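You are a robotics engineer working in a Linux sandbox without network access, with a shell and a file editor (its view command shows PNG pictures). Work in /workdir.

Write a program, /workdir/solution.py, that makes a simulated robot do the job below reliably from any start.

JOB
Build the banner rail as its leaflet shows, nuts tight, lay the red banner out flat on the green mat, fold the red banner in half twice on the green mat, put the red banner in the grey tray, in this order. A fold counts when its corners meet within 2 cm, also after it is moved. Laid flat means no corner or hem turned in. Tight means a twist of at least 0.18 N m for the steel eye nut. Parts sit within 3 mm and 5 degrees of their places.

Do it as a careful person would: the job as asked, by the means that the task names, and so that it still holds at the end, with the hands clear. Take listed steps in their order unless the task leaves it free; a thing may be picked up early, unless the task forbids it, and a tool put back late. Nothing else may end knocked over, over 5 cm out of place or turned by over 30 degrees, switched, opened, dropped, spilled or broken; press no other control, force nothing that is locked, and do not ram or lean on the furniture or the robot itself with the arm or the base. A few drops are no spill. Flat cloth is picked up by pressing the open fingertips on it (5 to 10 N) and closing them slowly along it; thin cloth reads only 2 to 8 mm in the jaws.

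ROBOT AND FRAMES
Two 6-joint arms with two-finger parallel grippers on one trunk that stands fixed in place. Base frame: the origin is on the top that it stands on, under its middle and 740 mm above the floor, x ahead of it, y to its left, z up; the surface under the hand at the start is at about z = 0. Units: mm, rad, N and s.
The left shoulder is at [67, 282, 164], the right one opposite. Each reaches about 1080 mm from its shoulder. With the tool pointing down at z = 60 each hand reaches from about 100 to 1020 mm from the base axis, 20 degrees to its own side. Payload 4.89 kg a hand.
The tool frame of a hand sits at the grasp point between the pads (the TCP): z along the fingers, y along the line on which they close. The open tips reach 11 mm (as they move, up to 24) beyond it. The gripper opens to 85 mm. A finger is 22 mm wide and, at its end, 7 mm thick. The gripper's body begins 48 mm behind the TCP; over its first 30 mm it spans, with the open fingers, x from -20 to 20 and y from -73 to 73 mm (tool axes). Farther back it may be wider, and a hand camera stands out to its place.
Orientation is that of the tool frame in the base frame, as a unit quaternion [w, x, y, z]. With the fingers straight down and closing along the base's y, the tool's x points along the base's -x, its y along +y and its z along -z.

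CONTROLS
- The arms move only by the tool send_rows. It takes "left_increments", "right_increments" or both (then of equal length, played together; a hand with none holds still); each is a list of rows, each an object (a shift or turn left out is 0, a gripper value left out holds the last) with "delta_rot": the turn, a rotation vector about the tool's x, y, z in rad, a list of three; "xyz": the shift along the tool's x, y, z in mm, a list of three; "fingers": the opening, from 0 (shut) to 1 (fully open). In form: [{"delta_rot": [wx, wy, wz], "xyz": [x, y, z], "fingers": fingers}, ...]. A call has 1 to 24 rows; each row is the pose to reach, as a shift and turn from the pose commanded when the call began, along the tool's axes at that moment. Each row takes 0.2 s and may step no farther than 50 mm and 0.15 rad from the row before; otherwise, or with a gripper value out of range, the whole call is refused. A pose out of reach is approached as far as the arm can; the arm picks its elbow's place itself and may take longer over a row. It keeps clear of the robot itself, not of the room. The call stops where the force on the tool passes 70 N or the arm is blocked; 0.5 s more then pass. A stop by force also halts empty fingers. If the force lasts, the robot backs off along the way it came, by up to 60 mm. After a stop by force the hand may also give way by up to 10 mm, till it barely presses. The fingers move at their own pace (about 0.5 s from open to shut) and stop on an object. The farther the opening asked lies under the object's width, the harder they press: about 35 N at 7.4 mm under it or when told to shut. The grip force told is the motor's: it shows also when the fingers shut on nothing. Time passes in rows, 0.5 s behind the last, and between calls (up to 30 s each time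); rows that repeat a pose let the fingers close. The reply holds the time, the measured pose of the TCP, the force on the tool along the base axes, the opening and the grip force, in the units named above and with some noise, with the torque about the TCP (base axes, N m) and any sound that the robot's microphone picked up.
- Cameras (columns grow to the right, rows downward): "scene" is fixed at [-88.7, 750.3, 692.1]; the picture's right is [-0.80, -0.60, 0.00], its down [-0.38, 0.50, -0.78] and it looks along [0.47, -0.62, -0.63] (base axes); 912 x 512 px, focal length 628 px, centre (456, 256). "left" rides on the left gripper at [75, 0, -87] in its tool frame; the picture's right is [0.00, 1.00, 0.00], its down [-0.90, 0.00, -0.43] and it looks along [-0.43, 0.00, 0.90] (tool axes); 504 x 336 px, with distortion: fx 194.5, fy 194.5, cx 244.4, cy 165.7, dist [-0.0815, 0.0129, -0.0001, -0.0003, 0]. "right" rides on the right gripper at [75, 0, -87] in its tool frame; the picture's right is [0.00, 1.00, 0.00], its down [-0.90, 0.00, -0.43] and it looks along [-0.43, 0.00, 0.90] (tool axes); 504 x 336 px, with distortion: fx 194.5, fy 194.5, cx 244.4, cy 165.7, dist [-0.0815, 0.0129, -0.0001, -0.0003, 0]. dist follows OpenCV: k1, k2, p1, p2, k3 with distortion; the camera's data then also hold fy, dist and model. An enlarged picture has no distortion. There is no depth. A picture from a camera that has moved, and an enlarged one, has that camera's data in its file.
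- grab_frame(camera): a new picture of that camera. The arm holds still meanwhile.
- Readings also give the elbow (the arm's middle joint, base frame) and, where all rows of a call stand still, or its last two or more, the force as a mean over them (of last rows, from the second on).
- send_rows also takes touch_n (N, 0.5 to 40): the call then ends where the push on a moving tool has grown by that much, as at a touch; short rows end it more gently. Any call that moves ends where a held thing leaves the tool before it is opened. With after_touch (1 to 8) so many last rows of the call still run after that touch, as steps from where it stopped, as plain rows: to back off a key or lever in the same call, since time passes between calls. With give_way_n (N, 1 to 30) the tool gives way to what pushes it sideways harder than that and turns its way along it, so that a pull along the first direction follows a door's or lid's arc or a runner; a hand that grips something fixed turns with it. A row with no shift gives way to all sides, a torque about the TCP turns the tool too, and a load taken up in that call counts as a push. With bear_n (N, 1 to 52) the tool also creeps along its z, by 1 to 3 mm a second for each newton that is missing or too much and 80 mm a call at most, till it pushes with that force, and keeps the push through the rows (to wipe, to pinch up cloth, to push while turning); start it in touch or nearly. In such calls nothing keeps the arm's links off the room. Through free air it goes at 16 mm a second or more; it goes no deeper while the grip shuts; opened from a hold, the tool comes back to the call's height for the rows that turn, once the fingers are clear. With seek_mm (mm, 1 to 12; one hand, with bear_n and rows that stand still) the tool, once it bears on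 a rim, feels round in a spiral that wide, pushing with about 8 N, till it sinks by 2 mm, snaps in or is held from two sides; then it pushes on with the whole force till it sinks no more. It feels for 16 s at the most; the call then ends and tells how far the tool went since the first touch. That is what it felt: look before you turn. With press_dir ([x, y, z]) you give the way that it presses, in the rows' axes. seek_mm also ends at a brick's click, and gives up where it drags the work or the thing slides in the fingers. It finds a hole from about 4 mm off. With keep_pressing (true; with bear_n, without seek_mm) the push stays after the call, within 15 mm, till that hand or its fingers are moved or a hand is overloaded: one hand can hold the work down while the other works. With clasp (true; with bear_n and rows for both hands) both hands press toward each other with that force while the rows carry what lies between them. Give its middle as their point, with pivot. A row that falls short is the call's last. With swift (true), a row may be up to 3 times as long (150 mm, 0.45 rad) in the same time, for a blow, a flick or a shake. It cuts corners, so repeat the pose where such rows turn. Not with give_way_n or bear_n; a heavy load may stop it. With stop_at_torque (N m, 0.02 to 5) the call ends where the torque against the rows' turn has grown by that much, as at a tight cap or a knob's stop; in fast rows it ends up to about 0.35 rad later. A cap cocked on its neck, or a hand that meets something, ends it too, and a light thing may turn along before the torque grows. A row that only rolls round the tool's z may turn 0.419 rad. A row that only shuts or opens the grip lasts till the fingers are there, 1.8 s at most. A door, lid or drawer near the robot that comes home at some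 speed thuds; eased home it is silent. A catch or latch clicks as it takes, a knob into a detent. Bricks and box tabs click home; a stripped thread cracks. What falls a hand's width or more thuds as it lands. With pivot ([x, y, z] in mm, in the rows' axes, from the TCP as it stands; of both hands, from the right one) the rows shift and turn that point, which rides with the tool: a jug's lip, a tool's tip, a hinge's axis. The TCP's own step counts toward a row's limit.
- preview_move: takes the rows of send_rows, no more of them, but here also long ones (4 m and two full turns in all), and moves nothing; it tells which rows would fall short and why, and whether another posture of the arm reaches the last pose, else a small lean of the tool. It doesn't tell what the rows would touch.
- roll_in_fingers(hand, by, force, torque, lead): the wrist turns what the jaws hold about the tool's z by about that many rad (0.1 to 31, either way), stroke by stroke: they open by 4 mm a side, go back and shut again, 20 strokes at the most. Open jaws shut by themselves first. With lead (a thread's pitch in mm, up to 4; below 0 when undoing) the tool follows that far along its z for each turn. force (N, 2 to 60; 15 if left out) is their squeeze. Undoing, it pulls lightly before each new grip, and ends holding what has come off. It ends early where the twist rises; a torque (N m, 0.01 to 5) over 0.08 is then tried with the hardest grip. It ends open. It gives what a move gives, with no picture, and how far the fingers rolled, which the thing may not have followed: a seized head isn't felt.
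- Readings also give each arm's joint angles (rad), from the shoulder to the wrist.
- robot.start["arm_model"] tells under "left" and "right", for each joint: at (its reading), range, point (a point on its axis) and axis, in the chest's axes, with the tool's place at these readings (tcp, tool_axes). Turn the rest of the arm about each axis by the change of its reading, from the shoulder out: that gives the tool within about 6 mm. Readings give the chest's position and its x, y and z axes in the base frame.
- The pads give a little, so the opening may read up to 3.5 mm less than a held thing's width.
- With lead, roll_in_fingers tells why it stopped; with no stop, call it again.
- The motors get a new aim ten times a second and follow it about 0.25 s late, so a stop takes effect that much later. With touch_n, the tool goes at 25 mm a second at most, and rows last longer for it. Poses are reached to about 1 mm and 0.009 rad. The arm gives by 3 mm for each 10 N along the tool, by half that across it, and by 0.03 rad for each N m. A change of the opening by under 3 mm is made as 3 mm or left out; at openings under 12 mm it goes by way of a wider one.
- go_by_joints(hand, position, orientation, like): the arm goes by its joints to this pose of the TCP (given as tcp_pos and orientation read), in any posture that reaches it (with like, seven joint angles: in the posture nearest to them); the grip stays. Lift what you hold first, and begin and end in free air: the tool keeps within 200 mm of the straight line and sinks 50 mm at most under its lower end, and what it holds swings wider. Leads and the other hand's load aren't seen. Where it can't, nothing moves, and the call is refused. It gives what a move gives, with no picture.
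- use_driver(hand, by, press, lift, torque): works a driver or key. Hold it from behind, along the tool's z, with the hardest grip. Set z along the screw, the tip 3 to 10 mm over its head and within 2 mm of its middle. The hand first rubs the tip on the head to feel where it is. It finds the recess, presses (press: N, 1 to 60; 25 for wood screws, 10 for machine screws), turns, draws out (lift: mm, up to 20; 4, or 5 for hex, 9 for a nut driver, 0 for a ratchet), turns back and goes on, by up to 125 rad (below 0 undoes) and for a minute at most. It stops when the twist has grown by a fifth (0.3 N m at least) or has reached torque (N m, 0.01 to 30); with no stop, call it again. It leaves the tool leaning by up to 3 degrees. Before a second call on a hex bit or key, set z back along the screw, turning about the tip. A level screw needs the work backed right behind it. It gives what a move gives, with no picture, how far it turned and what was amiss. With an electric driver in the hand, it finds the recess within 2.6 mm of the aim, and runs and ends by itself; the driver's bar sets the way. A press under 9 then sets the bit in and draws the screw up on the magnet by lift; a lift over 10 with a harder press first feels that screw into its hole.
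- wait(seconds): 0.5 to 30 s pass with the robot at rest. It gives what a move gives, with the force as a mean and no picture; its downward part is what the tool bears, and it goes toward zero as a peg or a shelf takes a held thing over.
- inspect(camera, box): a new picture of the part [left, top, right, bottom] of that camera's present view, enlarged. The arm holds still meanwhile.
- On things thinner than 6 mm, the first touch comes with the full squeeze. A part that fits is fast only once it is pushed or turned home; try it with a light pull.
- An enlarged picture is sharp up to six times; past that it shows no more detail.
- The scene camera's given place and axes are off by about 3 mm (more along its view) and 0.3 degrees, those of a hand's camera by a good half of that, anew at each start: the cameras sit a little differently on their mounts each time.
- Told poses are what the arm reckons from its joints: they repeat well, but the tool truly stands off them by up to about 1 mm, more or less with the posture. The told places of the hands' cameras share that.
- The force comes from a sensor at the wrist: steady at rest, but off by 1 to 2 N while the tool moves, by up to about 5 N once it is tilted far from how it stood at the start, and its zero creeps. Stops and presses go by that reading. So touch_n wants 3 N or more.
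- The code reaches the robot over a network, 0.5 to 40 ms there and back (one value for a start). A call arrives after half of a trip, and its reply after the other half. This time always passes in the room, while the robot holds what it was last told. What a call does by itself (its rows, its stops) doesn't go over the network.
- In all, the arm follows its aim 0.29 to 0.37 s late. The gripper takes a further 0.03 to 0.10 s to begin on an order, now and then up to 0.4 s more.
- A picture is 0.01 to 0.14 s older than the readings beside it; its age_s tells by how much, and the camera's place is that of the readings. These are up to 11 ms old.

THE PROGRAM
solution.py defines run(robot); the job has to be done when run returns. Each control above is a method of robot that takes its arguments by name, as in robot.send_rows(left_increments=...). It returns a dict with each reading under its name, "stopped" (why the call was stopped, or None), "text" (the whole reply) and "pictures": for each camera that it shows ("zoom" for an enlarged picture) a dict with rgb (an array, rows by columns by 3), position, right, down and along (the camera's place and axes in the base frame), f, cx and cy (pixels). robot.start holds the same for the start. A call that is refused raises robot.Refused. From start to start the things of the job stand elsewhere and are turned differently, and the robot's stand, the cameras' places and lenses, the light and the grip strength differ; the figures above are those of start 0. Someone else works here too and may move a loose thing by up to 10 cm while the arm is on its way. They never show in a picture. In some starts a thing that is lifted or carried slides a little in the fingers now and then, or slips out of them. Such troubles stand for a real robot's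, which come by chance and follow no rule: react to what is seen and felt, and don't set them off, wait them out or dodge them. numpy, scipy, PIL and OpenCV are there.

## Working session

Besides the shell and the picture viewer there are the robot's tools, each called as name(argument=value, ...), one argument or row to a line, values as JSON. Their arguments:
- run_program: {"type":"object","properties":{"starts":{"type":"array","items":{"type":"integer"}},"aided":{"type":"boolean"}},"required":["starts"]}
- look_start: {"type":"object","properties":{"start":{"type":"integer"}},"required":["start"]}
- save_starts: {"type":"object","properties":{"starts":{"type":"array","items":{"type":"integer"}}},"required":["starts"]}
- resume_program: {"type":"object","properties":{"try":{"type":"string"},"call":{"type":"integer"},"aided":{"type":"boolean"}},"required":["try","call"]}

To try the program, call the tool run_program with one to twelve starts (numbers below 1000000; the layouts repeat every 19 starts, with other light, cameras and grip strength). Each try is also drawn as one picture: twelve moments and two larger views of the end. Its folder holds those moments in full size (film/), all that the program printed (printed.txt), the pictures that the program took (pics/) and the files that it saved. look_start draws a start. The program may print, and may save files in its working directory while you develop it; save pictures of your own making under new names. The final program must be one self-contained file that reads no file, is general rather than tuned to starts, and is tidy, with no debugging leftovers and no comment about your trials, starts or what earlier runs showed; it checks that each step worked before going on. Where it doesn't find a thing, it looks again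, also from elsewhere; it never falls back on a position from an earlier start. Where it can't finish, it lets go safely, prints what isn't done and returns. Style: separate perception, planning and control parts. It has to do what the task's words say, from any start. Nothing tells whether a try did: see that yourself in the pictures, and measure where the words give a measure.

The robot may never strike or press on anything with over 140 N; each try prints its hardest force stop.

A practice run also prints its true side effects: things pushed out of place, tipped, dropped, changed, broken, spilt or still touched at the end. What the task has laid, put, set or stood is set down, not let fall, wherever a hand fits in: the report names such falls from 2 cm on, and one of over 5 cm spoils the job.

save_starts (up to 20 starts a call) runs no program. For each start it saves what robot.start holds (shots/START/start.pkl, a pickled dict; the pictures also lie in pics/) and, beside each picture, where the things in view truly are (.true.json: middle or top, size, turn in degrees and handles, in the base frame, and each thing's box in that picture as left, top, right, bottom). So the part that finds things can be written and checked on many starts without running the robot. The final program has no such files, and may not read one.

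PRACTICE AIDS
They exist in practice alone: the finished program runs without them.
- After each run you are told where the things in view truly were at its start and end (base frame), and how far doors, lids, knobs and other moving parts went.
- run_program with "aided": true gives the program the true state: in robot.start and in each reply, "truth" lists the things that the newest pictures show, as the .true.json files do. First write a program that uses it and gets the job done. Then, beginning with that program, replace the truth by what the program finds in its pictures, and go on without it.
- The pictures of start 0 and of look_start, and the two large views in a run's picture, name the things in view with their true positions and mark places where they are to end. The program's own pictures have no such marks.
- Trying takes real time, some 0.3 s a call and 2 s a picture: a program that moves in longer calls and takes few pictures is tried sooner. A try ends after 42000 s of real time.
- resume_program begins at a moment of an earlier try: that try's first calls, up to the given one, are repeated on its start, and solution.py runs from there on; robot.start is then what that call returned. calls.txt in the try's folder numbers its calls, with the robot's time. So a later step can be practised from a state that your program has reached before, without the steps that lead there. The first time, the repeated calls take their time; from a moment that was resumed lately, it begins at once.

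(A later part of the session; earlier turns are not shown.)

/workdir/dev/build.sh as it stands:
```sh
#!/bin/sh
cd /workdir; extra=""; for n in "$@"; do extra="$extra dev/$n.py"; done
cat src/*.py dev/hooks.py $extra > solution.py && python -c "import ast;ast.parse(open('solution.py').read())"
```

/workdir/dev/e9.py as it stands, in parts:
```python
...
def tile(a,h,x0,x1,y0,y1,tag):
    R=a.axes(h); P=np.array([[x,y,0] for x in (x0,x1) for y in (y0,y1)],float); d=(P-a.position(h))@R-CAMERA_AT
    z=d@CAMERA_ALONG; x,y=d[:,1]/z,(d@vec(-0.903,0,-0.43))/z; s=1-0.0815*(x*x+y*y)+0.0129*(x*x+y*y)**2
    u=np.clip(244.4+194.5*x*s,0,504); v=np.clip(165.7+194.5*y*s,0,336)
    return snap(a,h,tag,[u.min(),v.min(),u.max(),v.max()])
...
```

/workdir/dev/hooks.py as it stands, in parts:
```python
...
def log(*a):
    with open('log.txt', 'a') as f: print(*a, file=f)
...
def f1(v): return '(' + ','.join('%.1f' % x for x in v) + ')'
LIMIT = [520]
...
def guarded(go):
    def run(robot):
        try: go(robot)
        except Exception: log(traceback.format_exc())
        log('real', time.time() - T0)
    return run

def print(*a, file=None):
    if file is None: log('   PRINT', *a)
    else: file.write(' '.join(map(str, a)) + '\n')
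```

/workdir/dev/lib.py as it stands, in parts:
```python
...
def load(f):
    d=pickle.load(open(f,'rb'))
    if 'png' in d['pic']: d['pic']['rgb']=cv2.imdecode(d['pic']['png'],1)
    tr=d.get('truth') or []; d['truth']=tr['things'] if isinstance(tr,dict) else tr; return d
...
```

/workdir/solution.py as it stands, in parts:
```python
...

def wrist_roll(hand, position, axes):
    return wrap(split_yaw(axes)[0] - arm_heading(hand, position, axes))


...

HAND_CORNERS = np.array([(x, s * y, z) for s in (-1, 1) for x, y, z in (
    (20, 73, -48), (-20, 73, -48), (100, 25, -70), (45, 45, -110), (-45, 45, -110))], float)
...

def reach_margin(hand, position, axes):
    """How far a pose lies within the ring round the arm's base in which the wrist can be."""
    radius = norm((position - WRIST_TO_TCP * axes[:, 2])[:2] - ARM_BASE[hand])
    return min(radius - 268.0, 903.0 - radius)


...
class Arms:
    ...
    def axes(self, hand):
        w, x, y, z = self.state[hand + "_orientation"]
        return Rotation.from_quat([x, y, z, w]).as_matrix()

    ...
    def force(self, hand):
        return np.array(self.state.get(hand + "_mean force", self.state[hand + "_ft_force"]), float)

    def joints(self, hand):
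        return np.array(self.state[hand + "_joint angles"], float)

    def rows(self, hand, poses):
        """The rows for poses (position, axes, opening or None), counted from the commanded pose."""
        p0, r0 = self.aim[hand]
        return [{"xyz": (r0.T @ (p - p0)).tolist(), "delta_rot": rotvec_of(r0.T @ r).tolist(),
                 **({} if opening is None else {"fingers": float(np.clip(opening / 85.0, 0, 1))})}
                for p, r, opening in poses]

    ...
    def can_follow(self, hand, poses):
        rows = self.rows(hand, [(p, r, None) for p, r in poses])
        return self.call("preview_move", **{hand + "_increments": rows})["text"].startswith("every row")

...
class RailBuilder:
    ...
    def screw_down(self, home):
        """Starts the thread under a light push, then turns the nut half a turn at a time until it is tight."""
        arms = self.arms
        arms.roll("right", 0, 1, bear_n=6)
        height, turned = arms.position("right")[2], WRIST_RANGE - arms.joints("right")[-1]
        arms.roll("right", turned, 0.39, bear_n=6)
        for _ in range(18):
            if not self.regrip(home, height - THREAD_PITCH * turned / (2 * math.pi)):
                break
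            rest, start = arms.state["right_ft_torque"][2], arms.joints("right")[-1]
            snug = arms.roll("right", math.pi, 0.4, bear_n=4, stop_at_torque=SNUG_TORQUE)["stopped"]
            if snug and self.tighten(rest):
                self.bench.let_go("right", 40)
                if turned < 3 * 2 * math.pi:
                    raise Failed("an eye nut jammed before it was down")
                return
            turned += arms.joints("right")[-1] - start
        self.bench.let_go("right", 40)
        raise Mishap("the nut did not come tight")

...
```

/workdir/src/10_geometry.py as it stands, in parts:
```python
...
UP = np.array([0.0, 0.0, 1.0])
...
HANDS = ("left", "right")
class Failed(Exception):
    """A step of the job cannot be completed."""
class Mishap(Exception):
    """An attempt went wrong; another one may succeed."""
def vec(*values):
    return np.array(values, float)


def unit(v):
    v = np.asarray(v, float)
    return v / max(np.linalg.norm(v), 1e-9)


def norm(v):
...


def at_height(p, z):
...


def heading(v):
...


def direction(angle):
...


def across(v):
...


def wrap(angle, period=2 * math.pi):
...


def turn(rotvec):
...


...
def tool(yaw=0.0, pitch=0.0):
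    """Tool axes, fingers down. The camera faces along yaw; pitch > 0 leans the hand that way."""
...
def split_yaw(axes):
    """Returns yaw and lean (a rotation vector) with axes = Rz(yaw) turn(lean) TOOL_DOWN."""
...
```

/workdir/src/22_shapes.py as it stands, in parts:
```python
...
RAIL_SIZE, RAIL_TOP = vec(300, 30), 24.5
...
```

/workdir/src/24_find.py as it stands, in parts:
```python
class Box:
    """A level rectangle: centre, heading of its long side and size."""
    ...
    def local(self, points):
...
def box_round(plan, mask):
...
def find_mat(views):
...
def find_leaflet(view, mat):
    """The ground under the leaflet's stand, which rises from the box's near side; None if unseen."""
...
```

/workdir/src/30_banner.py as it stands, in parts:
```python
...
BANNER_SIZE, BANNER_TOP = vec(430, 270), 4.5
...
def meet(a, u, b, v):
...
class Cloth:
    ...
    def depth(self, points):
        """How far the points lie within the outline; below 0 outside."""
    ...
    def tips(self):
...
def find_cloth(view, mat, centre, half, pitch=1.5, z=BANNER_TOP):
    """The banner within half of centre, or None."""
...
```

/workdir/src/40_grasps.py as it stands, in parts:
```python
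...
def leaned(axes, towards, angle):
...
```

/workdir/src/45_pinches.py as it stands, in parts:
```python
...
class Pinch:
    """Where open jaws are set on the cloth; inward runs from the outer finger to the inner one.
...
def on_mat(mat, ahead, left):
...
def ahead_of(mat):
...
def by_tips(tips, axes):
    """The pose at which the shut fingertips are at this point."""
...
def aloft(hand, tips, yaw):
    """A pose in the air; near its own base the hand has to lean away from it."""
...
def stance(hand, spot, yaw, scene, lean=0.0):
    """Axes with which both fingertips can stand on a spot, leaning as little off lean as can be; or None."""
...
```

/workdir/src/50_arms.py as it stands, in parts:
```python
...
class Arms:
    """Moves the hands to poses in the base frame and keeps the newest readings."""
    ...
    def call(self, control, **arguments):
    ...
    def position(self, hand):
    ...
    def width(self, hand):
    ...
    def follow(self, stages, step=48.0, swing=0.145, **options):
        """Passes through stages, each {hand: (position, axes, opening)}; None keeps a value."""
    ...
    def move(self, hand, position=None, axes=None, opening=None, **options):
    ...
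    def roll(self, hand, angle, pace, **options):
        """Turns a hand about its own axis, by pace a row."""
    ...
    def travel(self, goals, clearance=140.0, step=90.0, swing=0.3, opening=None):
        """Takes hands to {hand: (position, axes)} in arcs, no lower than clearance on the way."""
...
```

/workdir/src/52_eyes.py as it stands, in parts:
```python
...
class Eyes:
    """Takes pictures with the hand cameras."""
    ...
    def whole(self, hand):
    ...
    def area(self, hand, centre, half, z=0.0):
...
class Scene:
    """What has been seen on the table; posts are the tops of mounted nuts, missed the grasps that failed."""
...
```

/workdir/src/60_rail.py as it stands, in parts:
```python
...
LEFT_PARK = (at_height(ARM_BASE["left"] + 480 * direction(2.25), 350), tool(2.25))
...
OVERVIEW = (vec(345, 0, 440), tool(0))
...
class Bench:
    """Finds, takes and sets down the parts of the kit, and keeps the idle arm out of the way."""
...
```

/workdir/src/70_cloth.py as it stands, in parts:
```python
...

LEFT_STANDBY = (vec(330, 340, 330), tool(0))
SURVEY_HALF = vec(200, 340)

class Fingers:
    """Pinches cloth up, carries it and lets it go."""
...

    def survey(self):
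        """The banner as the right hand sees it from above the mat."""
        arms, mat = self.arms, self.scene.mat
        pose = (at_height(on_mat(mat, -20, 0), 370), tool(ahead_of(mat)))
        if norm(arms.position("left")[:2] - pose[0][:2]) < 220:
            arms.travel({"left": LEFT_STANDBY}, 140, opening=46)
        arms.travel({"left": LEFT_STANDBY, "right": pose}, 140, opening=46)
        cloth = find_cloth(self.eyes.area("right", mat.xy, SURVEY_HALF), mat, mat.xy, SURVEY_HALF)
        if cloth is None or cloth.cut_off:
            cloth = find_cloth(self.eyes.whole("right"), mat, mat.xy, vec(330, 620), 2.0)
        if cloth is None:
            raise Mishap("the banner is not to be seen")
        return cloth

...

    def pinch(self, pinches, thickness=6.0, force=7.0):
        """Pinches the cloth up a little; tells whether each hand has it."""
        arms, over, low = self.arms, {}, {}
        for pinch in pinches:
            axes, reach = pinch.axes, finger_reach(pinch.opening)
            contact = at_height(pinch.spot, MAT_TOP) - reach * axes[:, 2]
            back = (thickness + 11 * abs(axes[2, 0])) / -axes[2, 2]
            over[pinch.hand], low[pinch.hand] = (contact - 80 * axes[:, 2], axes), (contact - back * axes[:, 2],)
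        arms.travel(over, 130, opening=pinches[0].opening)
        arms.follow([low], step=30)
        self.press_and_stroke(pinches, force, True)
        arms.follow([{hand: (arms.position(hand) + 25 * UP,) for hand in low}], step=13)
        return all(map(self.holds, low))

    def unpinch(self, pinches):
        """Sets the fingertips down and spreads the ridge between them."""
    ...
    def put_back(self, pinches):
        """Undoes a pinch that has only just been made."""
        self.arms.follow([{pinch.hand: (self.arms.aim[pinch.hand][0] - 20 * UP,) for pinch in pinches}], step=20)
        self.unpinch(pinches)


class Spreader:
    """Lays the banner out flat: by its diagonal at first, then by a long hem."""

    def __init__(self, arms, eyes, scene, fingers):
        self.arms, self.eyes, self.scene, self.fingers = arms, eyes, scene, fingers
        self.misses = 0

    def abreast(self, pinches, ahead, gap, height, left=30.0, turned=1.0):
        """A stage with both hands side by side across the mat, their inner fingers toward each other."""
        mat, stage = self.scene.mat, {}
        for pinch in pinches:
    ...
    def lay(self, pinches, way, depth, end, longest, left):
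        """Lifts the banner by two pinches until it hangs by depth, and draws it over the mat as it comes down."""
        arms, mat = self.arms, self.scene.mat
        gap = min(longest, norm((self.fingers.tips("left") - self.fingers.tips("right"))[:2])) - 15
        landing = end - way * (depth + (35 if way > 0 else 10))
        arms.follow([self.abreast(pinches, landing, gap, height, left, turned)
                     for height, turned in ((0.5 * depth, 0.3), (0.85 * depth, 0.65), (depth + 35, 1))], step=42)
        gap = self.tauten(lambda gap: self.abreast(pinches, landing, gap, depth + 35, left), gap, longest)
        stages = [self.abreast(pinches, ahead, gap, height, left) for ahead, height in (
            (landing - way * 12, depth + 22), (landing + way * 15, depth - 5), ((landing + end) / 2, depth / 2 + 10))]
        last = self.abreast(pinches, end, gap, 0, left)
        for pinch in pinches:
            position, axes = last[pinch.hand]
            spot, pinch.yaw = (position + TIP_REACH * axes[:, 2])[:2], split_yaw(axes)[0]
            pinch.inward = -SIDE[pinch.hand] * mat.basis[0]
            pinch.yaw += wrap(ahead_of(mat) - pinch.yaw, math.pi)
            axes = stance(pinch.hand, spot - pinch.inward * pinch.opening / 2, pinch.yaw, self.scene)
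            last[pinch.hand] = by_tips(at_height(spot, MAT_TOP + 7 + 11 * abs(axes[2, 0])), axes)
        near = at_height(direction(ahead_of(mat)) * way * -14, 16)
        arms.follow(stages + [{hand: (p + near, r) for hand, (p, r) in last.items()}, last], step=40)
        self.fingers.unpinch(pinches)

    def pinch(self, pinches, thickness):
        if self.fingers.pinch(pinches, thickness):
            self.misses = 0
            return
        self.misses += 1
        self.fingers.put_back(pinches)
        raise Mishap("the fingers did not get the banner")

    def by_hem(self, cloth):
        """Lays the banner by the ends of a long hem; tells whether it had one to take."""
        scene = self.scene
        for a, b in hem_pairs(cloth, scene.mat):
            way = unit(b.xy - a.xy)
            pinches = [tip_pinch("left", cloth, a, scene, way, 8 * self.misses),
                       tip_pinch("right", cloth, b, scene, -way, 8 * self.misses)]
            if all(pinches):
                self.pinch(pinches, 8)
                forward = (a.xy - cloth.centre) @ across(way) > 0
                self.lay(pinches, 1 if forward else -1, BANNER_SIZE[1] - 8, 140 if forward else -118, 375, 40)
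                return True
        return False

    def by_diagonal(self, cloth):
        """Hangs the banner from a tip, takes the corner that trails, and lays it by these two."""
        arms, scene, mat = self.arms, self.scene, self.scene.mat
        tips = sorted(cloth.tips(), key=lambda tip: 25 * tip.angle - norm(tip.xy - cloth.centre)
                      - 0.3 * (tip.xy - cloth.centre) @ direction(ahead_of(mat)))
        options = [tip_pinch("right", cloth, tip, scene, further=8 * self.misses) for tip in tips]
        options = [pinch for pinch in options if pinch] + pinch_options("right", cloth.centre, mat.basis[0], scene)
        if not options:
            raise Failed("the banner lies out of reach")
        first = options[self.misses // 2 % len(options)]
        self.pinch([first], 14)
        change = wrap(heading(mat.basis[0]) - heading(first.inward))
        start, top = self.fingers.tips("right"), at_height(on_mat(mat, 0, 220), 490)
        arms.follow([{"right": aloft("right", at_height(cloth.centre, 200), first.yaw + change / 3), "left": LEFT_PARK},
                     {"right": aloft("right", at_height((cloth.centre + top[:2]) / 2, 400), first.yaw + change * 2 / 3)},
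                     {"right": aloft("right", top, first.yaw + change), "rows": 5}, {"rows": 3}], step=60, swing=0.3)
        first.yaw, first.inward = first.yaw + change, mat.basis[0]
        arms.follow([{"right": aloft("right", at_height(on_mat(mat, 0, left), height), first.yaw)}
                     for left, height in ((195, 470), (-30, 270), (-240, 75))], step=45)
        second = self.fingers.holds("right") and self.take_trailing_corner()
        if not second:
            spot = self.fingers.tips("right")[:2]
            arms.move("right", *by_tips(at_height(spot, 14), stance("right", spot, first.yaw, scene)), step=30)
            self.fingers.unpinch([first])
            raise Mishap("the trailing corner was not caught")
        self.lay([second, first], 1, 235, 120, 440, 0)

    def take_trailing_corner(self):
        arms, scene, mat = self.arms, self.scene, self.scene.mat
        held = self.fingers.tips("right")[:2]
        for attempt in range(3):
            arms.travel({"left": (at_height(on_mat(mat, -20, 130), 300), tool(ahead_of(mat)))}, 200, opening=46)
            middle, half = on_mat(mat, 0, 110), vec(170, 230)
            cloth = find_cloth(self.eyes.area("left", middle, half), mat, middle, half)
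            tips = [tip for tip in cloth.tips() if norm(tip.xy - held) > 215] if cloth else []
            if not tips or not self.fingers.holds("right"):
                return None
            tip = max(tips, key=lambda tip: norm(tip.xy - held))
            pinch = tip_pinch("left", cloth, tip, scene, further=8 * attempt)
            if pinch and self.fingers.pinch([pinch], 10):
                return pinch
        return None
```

View /workdir/view/a.png

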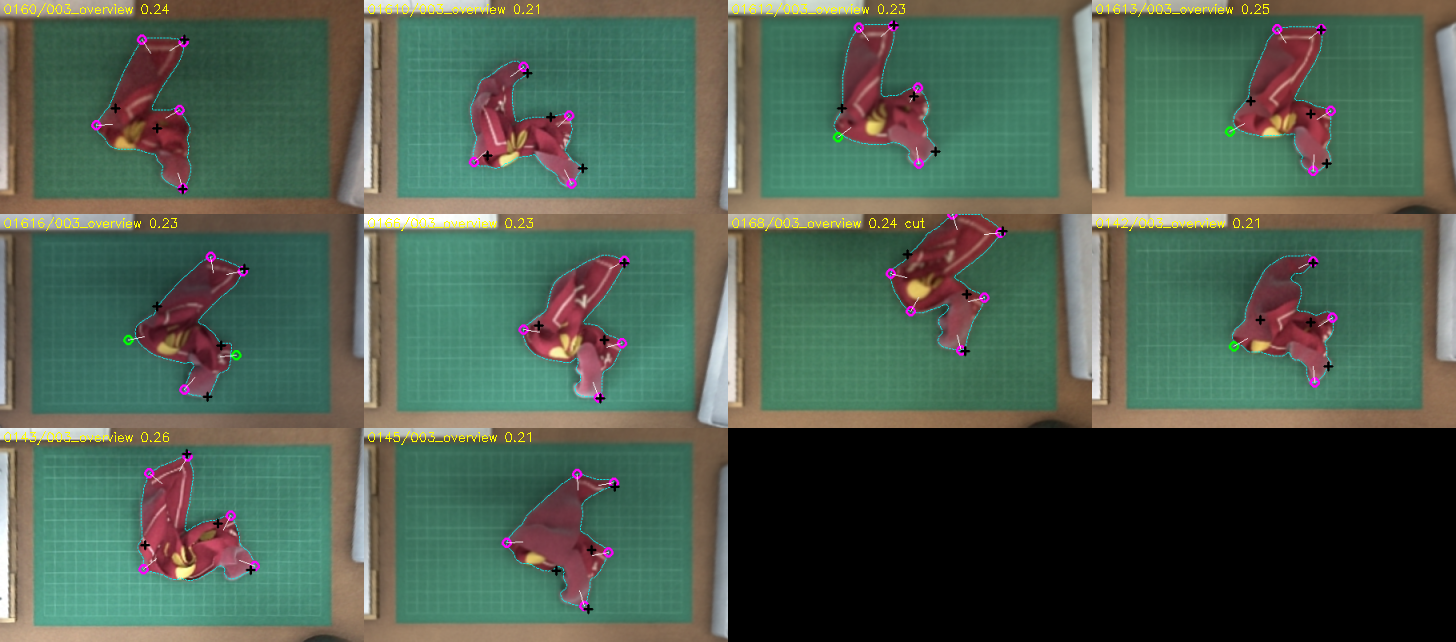

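```bash
cd /workdir && python - <<'E'
import re
p='src/30_banner.py'; s=open(p).read()
s+='''

class Sheet:
    """Four straight edges fitted to a cloth: corners far left, near left, near right and far right."""

    def __init__(self, cloth, mat):
        box = box_round(cloth.plan, cloth.mask)
        turned = wrap(box.angle - mat.angle, math.pi / 2)
        frame = Box(box.xy, mat.angle + turned, (0, 0))
        local, self.cloth, self.dents, lines = frame.local(cloth.outline), cloth, [], []
        half = np.ptp(local, axis=0) / 2
        for axis, sign in ((1, -1), (0, 1), (1, 1), (0, -1)):
            along, out = local[:, 1 - axis], sign * local[:, axis]
            edge = (out > 0.3 * half[axis]) & (np.abs(along) < max(half[1 - axis] - 32, 0.5 * half[1 - axis]))
            points = cloth.outline[edge if edge.sum() > 5 else out > 0].astype(np.float32)
            dx, dy, x, y = cv2.fitLine(points, cv2.DIST_HUBER, 2.0, 0.01, 0.01).ravel()
            lines.append((vec(x, y), vec(dx, dy)))
            self.dents.append(float(np.ptp((points - (x, y)) @ vec(-dy, dx))))
        self.corners = np.array([meet(*lines[k], *lines[(k + 1) % 4]) for k in range(4)])
        self.gaps = [np.linalg.norm(cloth.outline - corner, axis=1).min() for corner in self.corners]
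        self.sides = np.linalg.norm(np.roll(self.corners, 1, 0) - self.corners, axis=1)

    def flaw(self, size):
        """By how many millimetres it departs from a rectangle of this size (across the mat, along it)."""
        return max(*self.gaps, *self.dents, *np.abs(self.sides - np.tile(size, 2)))
'''
open(p,'w').write(s)

p='src/70_cloth.py'; s=open(p).read()
s=s.replace('''LEFT_STANDBY = (vec(330, 340, 330), tool(0))
''','')
s=s.replace('''        pose = (at_height(on_mat(mat, -20, 0), 370), tool(ahead_of(mat)))
        if norm(arms.position("left")[:2] - pose[0][:2]) < 220:
            arms.travel({"left": LEFT_STANDBY}, 140, opening=46)
        arms.travel({"left": LEFT_STANDBY, "right": pose}, 140, opening=46)
''','''        pose = (at_height(on_mat(mat, -20, 0), 370), tool(ahead_of(mat)))
        if arms.position("left")[1] < pose[0][1] + 120:
            arms.travel({"left": self.standby(), "right": aloft("right", at_height(self.tips("right"), 200), ahead_of(mat))},
                        140, opening=46)
        arms.travel({"left": self.standby(), "right": pose}, 140, opening=46)
''')
s=s.replace('''    def survey(self):''','''    def standby(self):
        return at_height(on_mat(self.scene.mat, 30, 440), 280), tool(ahead_of(self.scene.mat))

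    def survey(self):''')
s=s.replace('''first.yaw + change / 3), "left": LEFT_PARK},''','''first.yaw + change / 3)},''')
s=s.replace('''    def pinch(self, pinches, thickness=6.0, force=7.0):
        """Pinches the cloth up a little; tells whether each hand has it."""''','''    def expect_unmoved(self, pinch, cloth, slack):
        """Compares what a hand sees round its spot with the cloth as it was seen before."""
        view = self.eyes.area(pinch.hand, pinch.spot, 100)
        near = find_cloth(view, self.scene.mat, pinch.spot, 100, 2.0)
        if near:
            depths = cloth.depth(near.plan.xy[near.plan.seen])
            inside = near.mask[near.plan.seen]
            if np.mean(np.where(inside, depths < -slack, depths > slack)) < 0.06:
                return
        raise Mishap("the banner is no longer where it was seen")

    def pinch(self, pinches, cloth, thickness=6.0, force=7.0):
        """Pinches the cloth up a little; tells whether each hand has it."""''')
s=s.replace('''        arms.follow([low], step=30)
''','''        self.expect_unmoved(pinches[-1], cloth, 1.5 * thickness)
        arms.follow([low], step=30)
''')
s=s.replace('''        self.unpinch(pinches)


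class Spreader''','''        self.unpinch(pinches)

    def recover(self):
        """After a mishap: lays down what is still held."""
        arms, mat = self.arms, self.scene.mat
        holding = [hand for hand in HANDS if 0.4 < arms.width(hand) < 16]
        if holding:
            arms.follow([{hand: aloft(hand, at_height(on_mat(mat, 60, SIDE[hand] * 130), 25), split_yaw(arms.aim[hand][1])[0])
                          for hand in holding}], step=40)
        arms.follow([{hand: (None, None, 46) for hand in HANDS}])


class Spreader''')
s=s.replace('''    def pinch(self, pinches, thickness):
        if self.fingers.pinch(pinches, thickness):''','''    def spread(self):
        """Lays the banner again and again until it is flat; returns it."""
        for attempt in range(14):
            try:
                cloth = self.fingers.survey()
                sheet = Sheet(cloth, self.scene.mat)
                if sheet.flaw(BANNER_SIZE) < 16 + attempt:
                    return sheet
                if not self.by_hem(cloth):
                    self.by_diagonal(cloth)
            except Mishap as mishap:
                print("trying again:", mishap)
                self.fingers.recover()
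        raise Failed("the banner does not lie flat")

    def pinch(self, pinches, cloth, thickness):
        if self.fingers.pinch(pinches, cloth, thickness):''')
s=s.replace("self.pinch(pinches, 8)","self.pinch(pinches, cloth, 8)").replace("self.pinch([first], 14)","self.pinch([first], cloth, 14)")
s=s.replace("self.fingers.pinch([pinch], 10)","self.fingers.pinch([pinch], cloth, 10)")
s=s.replace('''            axes = stance(pinch.hand, spot - pinch.inward * pinch.opening / 2, pinch.yaw, self.scene)
''','''            upright = stance(pinch.hand, spot - pinch.inward * pinch.opening / 2, pinch.yaw, self.scene)
            axes = axes if upright is None else upright
''')
s=s.replace('''            spot = self.fingers.tips("right")[:2]
            arms.move("right", *by_tips(at_height(spot, 14), stance("right", spot, first.yaw, scene)), step=30)
            self.fingers.unpinch([first])
''','''            arms.travel({"left": self.fingers.standby()}, 140, opening=46)
            arms.move("right", *aloft("right", at_height(self.fingers.tips("right"), 22), first.yaw), step=30)
            arms.move("right", opening=46)
''')
s+='''

class Folder:
    """Folds the banner by lifting it at the line of the fold and drawing it down over the mat."""

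    def __init__(self, arms, eyes, scene, fingers):
        self.arms, self.eyes, self.scene, self.fingers = arms, eyes, scene, fingers

    def pinches(self, ends, insets, leans, opening):
        """Pinches at both ends of a line, closing across it; ends and insets are the left hand's and the right's."""
        pinches = []
        for hand, end, opposite, inset, lean in zip(HANDS, ends, ends[::-1], insets, leans):
            inward = unit(opposite - end)
            yaw = heading(inward if lean < 0 else -inward)
            pinch = Pinch(hand, end + inward * inset, across(inward), yaw, opening, 0.0)
            pinch.axes = stance(hand, pinch.spot, yaw, self.scene, lean)
            if pinch.axes is None:
                raise Mishap("the line of the fold is out of reach")
            pinches.append(pinch)
        return pinches

    def held_at(self, pinches, middle, height, way, tilt=0.0):
        """A stage with the held line square to the way, and the hands leaning that way by tilt."""
        line = pinches[0].spot - pinches[1].spot
        turned, stage = wrap(heading(across(way)) - heading(line), math.pi), {}
        for pinch in pinches:
            spot = middle + direction(heading(line) + turned) * SIDE[pinch.hand] * norm(line) / 2
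            axes = leaned(turn(UP * turned) @ pinch.axes, heading(way), tilt)
            stage[pinch.hand] = by_tips(at_height(spot, height), axes)
        return stage

    def drape(self, pinches, cloth, way, depth, end, drag, thickness):
        arms = self.arms
        if not self.fingers.pinch(pinches, cloth, thickness):
            self.fingers.put_back(pinches)
            raise Mishap("the fingers did not get the banner")
        arms.follow([{pinch.hand: (arms.aim[pinch.hand][0] + UP * 0.5 * depth,) for pinch in pinches}], step=30)
        landing = end - way * (depth + drag)
        arms.follow([self.held_at(pinches, landing + way * ahead, height, way, tilt) for ahead, height, tilt in (
            (30, depth + 5, 0), (0, depth, 0), (15, depth - 25, 0), (0.55 * depth, 0.45 * depth, 0.3),
            (depth, 25, 0.6), (depth + drag, 12, 0.6))], step=30)
        arms.follow([{pinch.hand: (None, None, 18) for pinch in pinches},
                     {hand: (position - 60 * axes[:, 2],) for hand, (position, axes) in arms.aim.items()}])

    def first_fold(self, sheet):
        mat, (far_left, near_left, near_right, far_right) = self.scene.mat, sheet.corners
        pinches = self.pinches([(far_left + far_right) / 2, (near_left + near_right) / 2], (14, 14), (0.1, -0.1), 50)
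        self.drape(pinches, sheet.cloth, mat.basis[0], BANNER_SIZE[0] / 2, on_mat(mat, 0, 160), 50, 6)

    def second_fold(self, sheet):
        mat, (far_left, near_left, near_right, far_right) = self.scene.mat, sheet.corners
        pinches = self.pinches([(far_left + near_left) / 2, (far_right + near_right) / 2], (20, 22), (-0.2, -0.2), 56)
        self.drape(pinches, sheet.cloth, direction(ahead_of(mat)), BANNER_SIZE[1] / 2, on_mat(mat, 70, 30), 50, 10)
'''
open(p,'w').write(s)
E
cat > dev/f1.py <<'E'
def banner():
    for t in TRUTH.get('now', []):
        if t['name']=='red banner': return t
def corners(): return np.array(banner()['own_corners'],float)
def logc(tag):
    t=banner()
    if t: log('   C',tag,*[f1(c).replace('.0','') for c in t['own_corners']],'open',t['lies_open'],'top',t['top_z'])
def after(owner,name,fn):
    f0=getattr(owner,name)
    def _w(*a,**k):
        r=f0(*a,**k); fn(a,r); return r
    setattr(owner,name,_w)
def before(owner,name,fn):
    f0=getattr(owner,name)
    def _w(*a,**k):
        fn(a); return f0(*a,**k)
    setattr(owner,name,_w)
def showp(p): return '[%s %s in%.0f yaw%.2f]'%(p.hand[0],f1(p.spot),math.degrees(heading(p.inward)),p.yaw)
after(Fingers,'survey',lambda a,r:(logc('survey'),log('   = STEP survey area %.2f'%(r.area/BANNER_SIZE.prod()))))
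after(Sheet,'__init__',lambda a,r:log('   = sheet sides',f1(a[0].sides),'gaps',f1(a[0].gaps),'dents',f1(a[0].dents)))
before(Fingers,'pinch',lambda a:log('   = pinch',*map(showp,a[1])))
after(Fingers,'pinch',lambda a,r:logc('pinched %s'%r))
before(Fingers,'unpinch',lambda a:logc('laid'))
after(Spreader,'tauten',lambda a,r:(logc('taut %.0f'%r),a[0].arms.call('grab_frame',camera='scene')))
before(Spreader,'by_diagonal',lambda a:log('   = DIAG'))
after(Spreader,'by_hem',lambda a,r:r and log('   = HEM'))
def to_tray(arms,eyes,scene,fingers,sheet,variant):
    arms.travel({'right':(vec(400,-520,330),tool(0))},200); eyes.area('right',vec(400,-540),vec(200,200))
    t=[t for t in TRUTH['now'] if 'tray' in t['name']][0]; log('   tray',t)
    tray=Box(t.get('centre',t.get('top'))[:2],math.radians(t['yaw']+90),(314,214))
    fl,nl,nr,fr=sheet.corners
    if variant==0: edge=(fl+fr)/2; inw=unit(nl+nr-fl-fr); way=-tray.basis[1]; depth=135; end=tray.xy+way*62
    else: edge=(nl+fl)/2; inw=unit(fr+nr-fl-nl); way=tray.basis[0]; depth=215; end=tray.xy+way*112
    yaw=heading(-inw)
    p=Pinch('right',edge+inw*22,across(inw),yaw,56,0.0); p.axes=tool(yaw)
    fingers.pinch([p],sheet.cloth,14)
    ch=wrap(heading(way)-yaw)
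    land=end-way*(depth+5)
    A=lambda xy,z,k=1:{'right':aloft('right',at_height(xy,z),yaw+ch*k)}
    arms.follow([A(p.spot+inw*depth*0.3,depth*0.6,0),A(p.spot+inw*depth*0.6,depth+70,0)],step=30); logc('hang'); arms.call('grab_frame',camera='scene')
    arms.follow([A(land,depth+70)],step=35); logc('over')
    arms.follow([A(land,depth+5),A(land+way*20,depth-25),A(land+way*depth*0.6,depth*0.45),A(end,20)],step=25)
    fingers.unpinch([p]); logc('intray')
    arms.travel({'right':aloft('right',at_height(tray.xy,280),0)},200); eyes.area('right',tray.xy,vec(170,170)); logc('END')
def go(robot):
    arms=Arms(robot); eyes=Eyes(arms); scene=Scene(); bench=Bench(arms,eyes,scene)
    variant=int(abs(robot.start['right_tcp_pos'][0])*10)%2; log('variant',variant)
    for shift in (0,):
        arms.travel({'left':(vec(400,400,330),tool(0)),'right':OVERVIEW},330)
    view=eyes.whole('right'); scene.mat=mat=find_mat([view]); scene.leaflet=arms.leaflet=find_leaflet(view,mat)
    scene.rail=Box(on_mat(mat,0,335),0,RAIL_SIZE)
    fingers=Fingers(arms,eyes,scene); folder=Folder(arms,eyes,scene,fingers)
    sheet=Spreader(arms,eyes,scene,fingers).spread(); log('   = FLAT')
    folder.first_fold(sheet); sheet=Sheet(fingers.survey(),mat); log('   = FOLD1')
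    folder.second_fold(sheet); sheet=Sheet(fingers.survey(),mat); log('   = FOLD2')
    to_tray(arms,eyes,scene,fingers,sheet,variant); log('DONE')
LIMIT[0]=200
run=guarded(go)
E
cat > dev/sc.py <<'E'
import sys,glob,re
for R in sorted(glob.glob('/workdir/runs/%s_start*'%sys.argv[1]),key=lambda r:int(r.split('start')[1])):
    try: L=open(R+'/log.txt').read().splitlines()
    except Exception: continue
    out=[];t='0';n='0'
    for l in L:
        m=re.match(r'(\d+) ([\d.]+) ',l)
        if m: n,t=m.groups()
        if l.startswith('   = STEP survey'): out.append('#%s@%s:%s'%(n,t.split('.')[0],l.split()[-1]))
        elif re.match(r'   = [A-Z]{3}',l): out.append(l[5:])
        elif 'PRINT' in l: out.append('{%s:%s}'%(n,l.split('PRINT ')[1].replace('trying again: ','').replace('the ','')[:32]))
        elif 'STOP' in l and 'touch' not in l: out.append('STOP'+n)
        elif l.startswith(('DONE','real')): out.append(l[:9])
        elif re.match(r'[\w.]*(Error|Failed|Mishap|Refused)\b',l): out.append('!!'+n+' '+l[:110])
    print(R.split('start')[1],' '.join(out))
E
dev/build.sh f1; python -c "
import pickle
for s in range(19):
    d=pickle.load(open('/workdir/shots/%d/start.pkl'%s,'rb')); print(s,d['right_tcp_pos'],end='; ')
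"; python - <<'E'
import json,glob
for f in glob.glob('/workdir/shots/[0-3]/pics/*.true.json'):
    d=json.load(open(f)); T=d['things'] if isinstance(d,dict) else d
    for t in T:
        if 'tray' in t['name']: print(t)
E
```

```text
0 [556.5, -66.5, 293.5]; 1 [548.4, -116.6, 333.6]; 2 [559.8, -40.9, 320.1]; 3 [530.1, -182.8, 272.1]; 4 [541.1, -148.1, 354.4]; 5 [560.3, -31.5, 303.0]; 6 [653.5, -282.2, 264.6]; 7 [558.0, -62.6, 284.0]; 8 [536.9, -163.0, 254.7]; 9 [555.5, -79.2, 294.0]; 10 [555.6, -80.4, 333.5]; 11 [558.6, -56.3, 349.9]; 12 [540.5, -150.2, 307.8]; 13 [529.8, -183.4, 354.6]; 14 [528.2, -188.8, 339.5]; 15 [560.1, -25.5, 304.5]; 16 [547.0, -124.5, 289.0]; 17 [550.9, -111.3, 349.0]; 18 [546.5, -127.1, 287.3]; {'name': 'grey tray', 'top': [424.0, -590.0, 4.0], 'size': [214.0, 314.0], 'yaw': -95.0}
{'name': 'grey tray', 'top': [424.0, -590.0, 4.0], 'size': [214.0, 314.0], 'yaw': -95.0}
{'name': 'grey tray', 'top': [424.0, -590.0, 4.0], 'size': [214.0, 314.0], 'yaw': -95.0}
{'name': 'grey tray', 'top': [452.0, -519.0, 4.0], 'size': [214.0, 314.0], 'yaw': -91.0}
{'name': 'grey tray', 'top': [452.0, -519.0, 4.0], 'size': [214.0, 314.0], 'yaw': -91.0}
{'name': 'grey tray', 'top': [452.0, -519.0, 4.0], 'size': [214.0, 314.0], 'yaw': -91.0}
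{'name': 'grey tray', 'top': [327.0, -535.0, 4.0], 'size': [214.0, 314.0], 'yaw': -103.0}
{'name': 'grey tray', 'top': [327.0, -535.0, 4.0], 'size': [214.0, 314.0], 'yaw': -103.0}
{'name': 'grey tray', 'top': [327.0, -535.0, 4.0], 'size': [214.0, 314.0], 'yaw': -103.0}
{'name': 'grey tray', 'top': [387.0, -535.0, 4.0], 'size': [214.0, 314.0], 'yaw': -96.0}
{'name': 'grey tray', 'top': [387.0, -535.0, 4.0], 'size': [214.0, 314.0], 'yaw': -96.0}
{'name': 'grey tray', 'top': [387.0, -535.0, 4.0], 'size': [214.0, 314.0], 'yaw': -96.0}
```

```bash
cd /workdir && cat > dev/mock.py <<'E'
"""Kinematic stand-in: catches typos, reach and hand-distance problems. usage: mock.py MX MY"""
import sys,os,pickle,numpy as np,cv2,math
from scipy.spatial.transform import Rotation as Ro
os.makedirs('/tmp/mock',exist_ok=True); os.chdir('/tmp/mock'); os.system('rm -f /tmp/mock/*')
G={}; exec(compile(open('/workdir/solution.py').read(),'sol','exec'),G)
M=np.array([float(sys.argv[1]),float(sys.argv[2])])
def rect(x0,x1,y0,y1): return [(x1,y1),(x0,y1),(x0,y0),(x1,y0)]
STATES=[[(130,0),(130,70),(-40,130),(-60,60),(-150,0),(-30,-30),(-10,40)],[(20,220),(-60,100),(-30,-230),(30,-230),(70,100)],
 [(140,255),(-110,100),(-110,-80),(140,-250)],[(140,255),(-110,215),(-135,-170),(140,-175)],rect(-130,140,-175,255),rect(-135,135,-45,170),rect(-55,80,-77,138)]
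class Rob:
    Refused=ValueError
    def __init__(s):
        s.start=pickle.load(open('/workdir/shots/0/start.pkl','rb')); s.t=0; s.k=int(sys.argv[3]) if len(sys.argv)>3 else 0; s.lift=False
        s.P={h:np.array(s.start[h+'_tcp_pos']) for h in('left','right')}; s.R={h:np.diag([-1.,1,-1]) for h in s.P}; s.W={h:85. for h in s.P}; s.n=0
    def reply(s,**k):
        r={'time_s':round(s.t,1),'stopped':None,'text':'every row','truth':[{'name':'grey tray','top':[424.0,-590.0,4.0],'yaw':-95.0}]}
        for h in s.P:
            x,y,z,w=Ro.from_matrix(s.R[h]).as_quat()
            r.update({h+'_tcp_pos':list(s.P[h]),h+'_orientation':[w,x,y,z],h+'_ft_force':[0,0,0],h+'_ft_torque':[0,0,0],h+'_width':s.W[h],h+'_joint angles':[0]*7})
        r.update(k); return r
    def send_rows(s,left_increments=None,right_increments=None,**o):
        s.n+=1; rows={h:r for h,r in(('left',left_increments),('right',right_increments)) if r}; P0=dict(s.P); R0=dict(s.R); warn={}
        for i in range(len(next(iter(rows.values())))):
            for h in rows:
                r=rows[h][i]; p=P0[h]+R0[h]@np.array(r['xyz']); R=R0[h]@Ro.from_rotvec(r['delta_rot']).as_matrix(); m=3 if o.get('swift') else 1
                a=Ro.from_matrix(s.R[h].T@R).as_rotvec()
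                if np.linalg.norm(p-s.P[h])>50*m+.01 or (np.linalg.norm(a)>.15*m+1e-6 and np.abs(a[:2]).max()>1e-4): raise ValueError('step too long')
                s.P[h],s.R[h]=p,R
                if 'fingers' in r:
                    w=max(r['fingers']*85,2.4 if 'bear_n' in o or s.W[h]==2.4 else 0)
                    if s.W[h]==2.4 and w>2.4 and h=='right': s.k=min(s.k+1,len(STATES)-1)
                    if s.k==0 and s.W['right']==2.4 and p[2]>400: s.k=1
                    s.W[h]=w
                g=G['reach_margin'](h,p,R)
                if g<0: warn[h+' reach']=min(warn.get(h+' reach',0),round(g))
                g=G['wrist_roll'](h,p,R)
                if abs(g)>3: warn[h+' roll']=round(g,2)
            pts={h:s.P[h]+np.vstack([G['HAND_CORNERS'],[[0,0,24],[0,0,-180],[0,0,-242]]])@s.R[h].T for h in s.P}
            d=np.linalg.norm(pts['left'][:,None]-pts['right'][None],axis=2).min()
            if d<110: warn['near']=min(warn.get('near',999),round(d))
            s.t+=.2
        if 'bear_n' in o:
            for h in rows: s.P[h]=s.P[h]+s.R[h][:,2]*(3+24*-s.R[h][2,2]-s.P[h][2])/s.R[h][2,2]
        if warn: G['log']('   WARN',warn)
        s.t+=.5; return s.reply()
    def preview_move(s,**k): return {'text':'every row'}
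    def wait(s,seconds): s.t+=seconds; return s.reply()
    def pic(s,cam,box=None):
        if cam=='scene': cam='right'
        R=s.R[cam]; ax=R@np.array([[0,1,0],[-.903,0,-.43],[-.43,0,.903]]).T; eye=s.P[cam]+R@np.array([75,0,-87.]); f,cx,cy=194.5,244.4,165.7
        if box:
            z=min(504/(box[2]-box[0]),336/(box[3]-box[1])); f*=z; cx=(cx-(box[0]+box[2])/2)*z+252; cy=(cy-(box[1]+box[3])/2)*z+168
        tex=np.full((1600,1200,3),(150,118,96),np.uint8); T=lambda q:np.round(np.array(q)+(200,900)).astype(np.int32)
        cv2.fillPoly(tex,[T(M+rect(-170,170,-280,280))],(50,125,95))
        c,sn=math.cos(-.09),math.sin(-.09); rot=np.array([[c,sn],[-sn,c]])
        cv2.fillPoly(tex,[T(np.array(rect(-161,161,-111,111))@rot+(424,-590))],(170,172,178))
        cv2.fillPoly(tex,[T(M+STATES[s.k])],(150,35,50))
        u,v=np.meshgrid(np.arange(504)+.5,np.arange(336)+.5); d=np.stack([(u-cx)/f,(v-cy)/f,u*0+1],-1)@ax.T
        q=(eye+d*((4-eye[2])/np.minimum(d[...,2:],-1e-3))).astype(np.float32)
        return dict(rgb=cv2.remap(tex,q[...,0]+200,q[...,1]+900,1,borderMode=cv2.BORDER_REPLICATE),position=eye,right=ax[:,0],down=ax[:,1],along=ax[:,2],f=f,cx=cx,cy=cy)
    def grab_frame(s,camera): return s.reply(pictures={camera:s.pic(camera)})
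    def inspect(s,camera,box): return s.reply(pictures={'zoom':s.pic(camera,box)})
G['LIMIT'][0]=900
G['run'](Rob())
E
python dev/mock.py 372 -100; grep -vE "  pic " /tmp/mock/log.txt | sed -E 's/ F\([^)]*\) T0.00 j0.00//g' | cut -c1-170 | head -90
```

```text
variant 1
3 1.3 go<run  l(400.0,400.0,330.0) w85.0 r(345.1,0.4,440.0) w85.0 
5 2.4 survey<spread  l(403.0,339.0,280.0) w46.0 r(352.9,-100.7,370.0) w46.0 
   = STEP survey area 0.18
   = sheet sides (375.1,595.0,181.0,1072.0) gaps (431.1,1.5,4.7,806.2) dents (51.4,51.9,18.8,61.1)
   = DIAG
   = pinch [r (471.7,-60.4) in127 yaw0.64]
7 3.9 pinch<pinch  r(471.7,-60.3,104.2) w46.0 
9 5.0 pinch<pinch  r(471.7,-60.3,38.2) w46.0 
10 7.1 press_and_stroke<pinch bear_n=7 r(458.1,-41.8,27.0) w2.4 
11 8.0 pinch<pinch  r(458.1,-41.8,52.0) w2.4 
12 11.7 by_diagonal<spread  r(373.1,119.1,514.0) w2.4 
13 15.2 by_diagonal<spread  r(372.9,-340.9,99.0) w2.4 
14 16.7 take_trailing_corner<by_diagonal  l(353.0,29.0,300.0) w46.0 
   = pinch [l (354.3,-13.6) in-63 yaw0.48]
16 18.0 pinch<take_trailing_corner  l(354.3,-13.6,104.2) w46.0 
18 19.1 pinch<take_trailing_corner  l(354.3,-13.6,34.2) w46.0 
19 21.2 press_and_stroke<pinch bear_n=7 l(364.9,-34.0,27.0) w2.4 
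20 22.1 pinch<take_trailing_corner  l(364.9,-34.0,52.0) w2.4 
21 24.4 lay<by_diagonal  l(223.0,45.0,294.0) w2.4 r(225.6,-244.2,293.7) w2.4 
22 25.5 tauten<lay  l(223.0,58.0,294.0) w2.4 r(226.3,-256.7,293.5) w2.4 
23 26.6 tauten<lay  l(223.0,71.0,294.0) w2.4 r(227.0,-269.3,293.4) w2.4 
24 27.7 tauten<lay  l(223.0,84.0,294.0) w2.4 r(227.8,-282.1,293.2) w2.4 
25 28.8 tauten<lay  l(223.0,97.0,294.0) w2.4 r(228.6,-294.9,293.0) w2.4 
26 29.9 tauten<lay  l(223.0,110.0,294.0) w2.4 r(229.3,-307.8,292.8) w2.4 
27 31.0 tauten<lay  l(223.0,119.0,294.0) w2.4 r(229.9,-316.8,292.6) w2.4 
29 33.7 lay<by_diagonal  l(493.0,119.0,34.0) w2.4 r(493.0,-321.0,34.0) w2.4 
30 35.8 press_and_stroke<unpinch bear_n=5 l(493.0,142.0,27.0) w46.0 r(493.0,-344.0,27.0) w46.0 
31 36.7 unpinch<lay  l(493.0,142.0,87.0) w46.0 r(493.0,-344.0,87.0) w46.0 
32 38.4 survey<spread  l(403.0,339.0,280.0) w46.0 r(353.0,-101.0,370.0) w46.0 
   = STEP survey area 0.34
   = sheet sides (351.9,248.5,608.6,465.5) gaps (106.8,0.3,275.4,1.0) dents (41.7,18.2,44.7,27.0)
   = DIAG
   = pinch [r (387.0,69.6) in-95 yaw3.05]
34 41.3 pinch<pinch  r(387.0,69.6,104.2) w46.0 
36 42.4 pinch<pinch  r(387.0,69.6,38.2) w46.0 
37 44.5 press_and_stroke<pinch bear_n=7 r(384.9,46.7,27.0) w2.4 
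38 45.4 pinch<pinch  r(384.9,46.7,52.0) w2.4 
39 49.1 by_diagonal<spread  r(373.0,119.0,514.0) w2.4 
40 52.6 by_diagonal<spread  r(373.0,-341.0,99.0) w2.4 
41 54.1 take_trailing_corner<by_diagonal  l(353.0,29.0,300.0) w46.0 
   = pinch [l (386.9,69.3) in-94 yaw-0.07]
43 55.4 pinch<take_trailing_corner  l(386.9,69.3,104.2) w46.0 
45 56.5 pinch<take_trailing_corner  l(386.9,69.3,34.2) w46.0 
46 58.6 press_and_stroke<pinch bear_n=7 l(385.2,46.4,27.0) w2.4 
47 59.5 pinch<take_trailing_corner  l(385.2,46.4,52.0) w2.4 
48 61.8 lay<by_diagonal  l(223.0,85.3,294.0) w2.4 r(227.9,-283.3,293.2) w2.4 
49 62.9 tauten<lay  l(223.0,98.3,294.0) w2.4 r(228.7,-296.1,293.0) w2.4 
50 64.0 tauten<lay  l(223.0,111.3,294.0) w2.4 r(229.4,-309.1,292.7) w2.4 
51 65.1 tauten<lay  l(223.0,119.0,294.0) w2.4 r(229.9,-316.8,292.6) w2.4 
53 67.8 lay<by_diagonal  l(493.0,119.0,34.0) w2.4 r(493.0,-321.0,34.0) w2.4 
54 69.9 press_and_stroke<unpinch bear_n=5 l(493.0,142.0,27.0) w46.0 r(493.0,-344.0,27.0) w46.0 
55 70.8 unpinch<lay  l(493.0,142.0,87.0) w46.0 r(493.0,-344.0,87.0) w46.0 
56 72.5 survey<spread  l(403.0,339.0,280.0) w46.0 r(353.0,-101.0,370.0) w46.0 
   = STEP survey area 0.74
   = sheet sides (503.9,286.3,188.6,292.3) gaps (3.2,0.1,0.5,2.7) dents (87.0,0.7,89.1,0.6)
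   = DIAG
   = pinch [r (487.4,-304.7) in119 yaw0.50]
58 74.0 pinch<pinch  r(487.4,-304.7,104.2) w46.0 
60 75.1 pinch<pinch  r(487.4,-304.7,38.2) w46.0 
61 77.2 press_and_stroke<pinch bear_n=7 r(476.4,-284.5,27.0) w2.4 
62 78.1 pinch<pinch  r(476.4,-284.5,52.0) w2.4 
63 82.0 by_diagonal<spread  r(373.0,119.0,514.0) w2.4 
64 85.5 by_diagonal<spread  r(373.0,-341.0,99.0) w2.4 
65 87.0 take_trailing_corner<by_diagonal  l(353.0,29.0,300.0) w46.0 
   = pinch [l (486.4,110.0) in-120 yaw-0.52]
67 88.3 pinch<take_trailing_corner  l(486.4,110.0,104.2) w46.0 
69 89.4 pinch<take_trailing_corner  l(486.4,110.0,34.2) w46.0 
70 91.5 press_and_stroke<pinch bear_n=7 l(475.0,90.0,27.0) w2.4 
71 92.4 pinch<take_trailing_corner  l(475.0,90.0,52.0) w2.4 
72 94.7 lay<by_diagonal  l(223.0,111.5,294.0) w2.4 r(229.4,-309.3,292.7) w2.4 
73 95.8 tauten<lay  l(223.0,119.0,294.0) w2.4 r(229.9,-316.8,292.6) w2.4 
75 98.5 lay<by_diagonal  l(493.0,119.0,34.0) w2.4 r(493.0,-321.0,34.0) w2.4 
76 100.6 press_and_stroke<unpinch bear_n=5 l(493.0,142.0,27.0) w46.0 r(493.0,-344.0,27.0) w46.0 
77 101.5 unpinch<lay  l(493.0,142.0,87.0) w46.0 r(493.0,-344.0,87.0) w46.0 
78 103.2 survey<spread  l(403.0,339.0,280.0) w46.0 r(353.0,-101.0,370.0) w46.0 
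   = STEP survey area 0.92
   = sheet sides (429.5,251.8,385.7,274.3) gaps (2.2,1.4,1.7,1.5) dents (0.0,1.1,41.7,1.7)
   = pinch [l (502.5,112.9) in-90 yaw0.00] [r (502.5,-232.4) in90 yaw0.00]
80 104.7 pinch<pinch  l(502.5,112.9,104.2) w46.0 r(502.5,-232.4,104.2) w46.0 
82 105.8 pinch<pinch  l(502.5,112.9,32.2) w46.0 r(502.5,-232.4,32.2) w46.0 
83 107.9 press_and_stroke<pinch bear_n=7 l(502.5,89.9,27.0) w2.4 r(502.5,-209.4,27.0) w2.4 
84 108.8 pinch<pinch  l(502.5,89.9,52.0) w2.4 r(502.5,-209.4,52.0) w2.4 
85 111.5 lay<by_hem  l(216.0,81.2,321.0) w2.4 r(216.7,-202.2,321.0) w2.4 
86 112.6 tauten<lay  l(216.0,94.2,321.0) w2.4 r(217.3,-214.5,320.9) w2.4 
87 113.7 tauten<lay  l(216.0,107.2,321.0) w2.4 r(217.9,-226.8,320.8) w2.4 
88 114.8 tauten<lay  l(216.0,120.2,321.0) w2.4 r(218.6,-239.2,320.7) w2.4 
89 115.9 tauten<lay  l(216.0,126.5,321.0) w2.4 r(218.9,-245.3,320.6) w2.4 
91 119.0 lay<by_hem  l(513.0,126.5,34.0) w2.4 r(513.0,-248.5,34.0) w2.4 
92 121.1 press_and_stroke<unpinch bear_n=5 l(513.0,149.5,27.0) w46.0 r(513.0,-271.5,27.0) w46.0 
```

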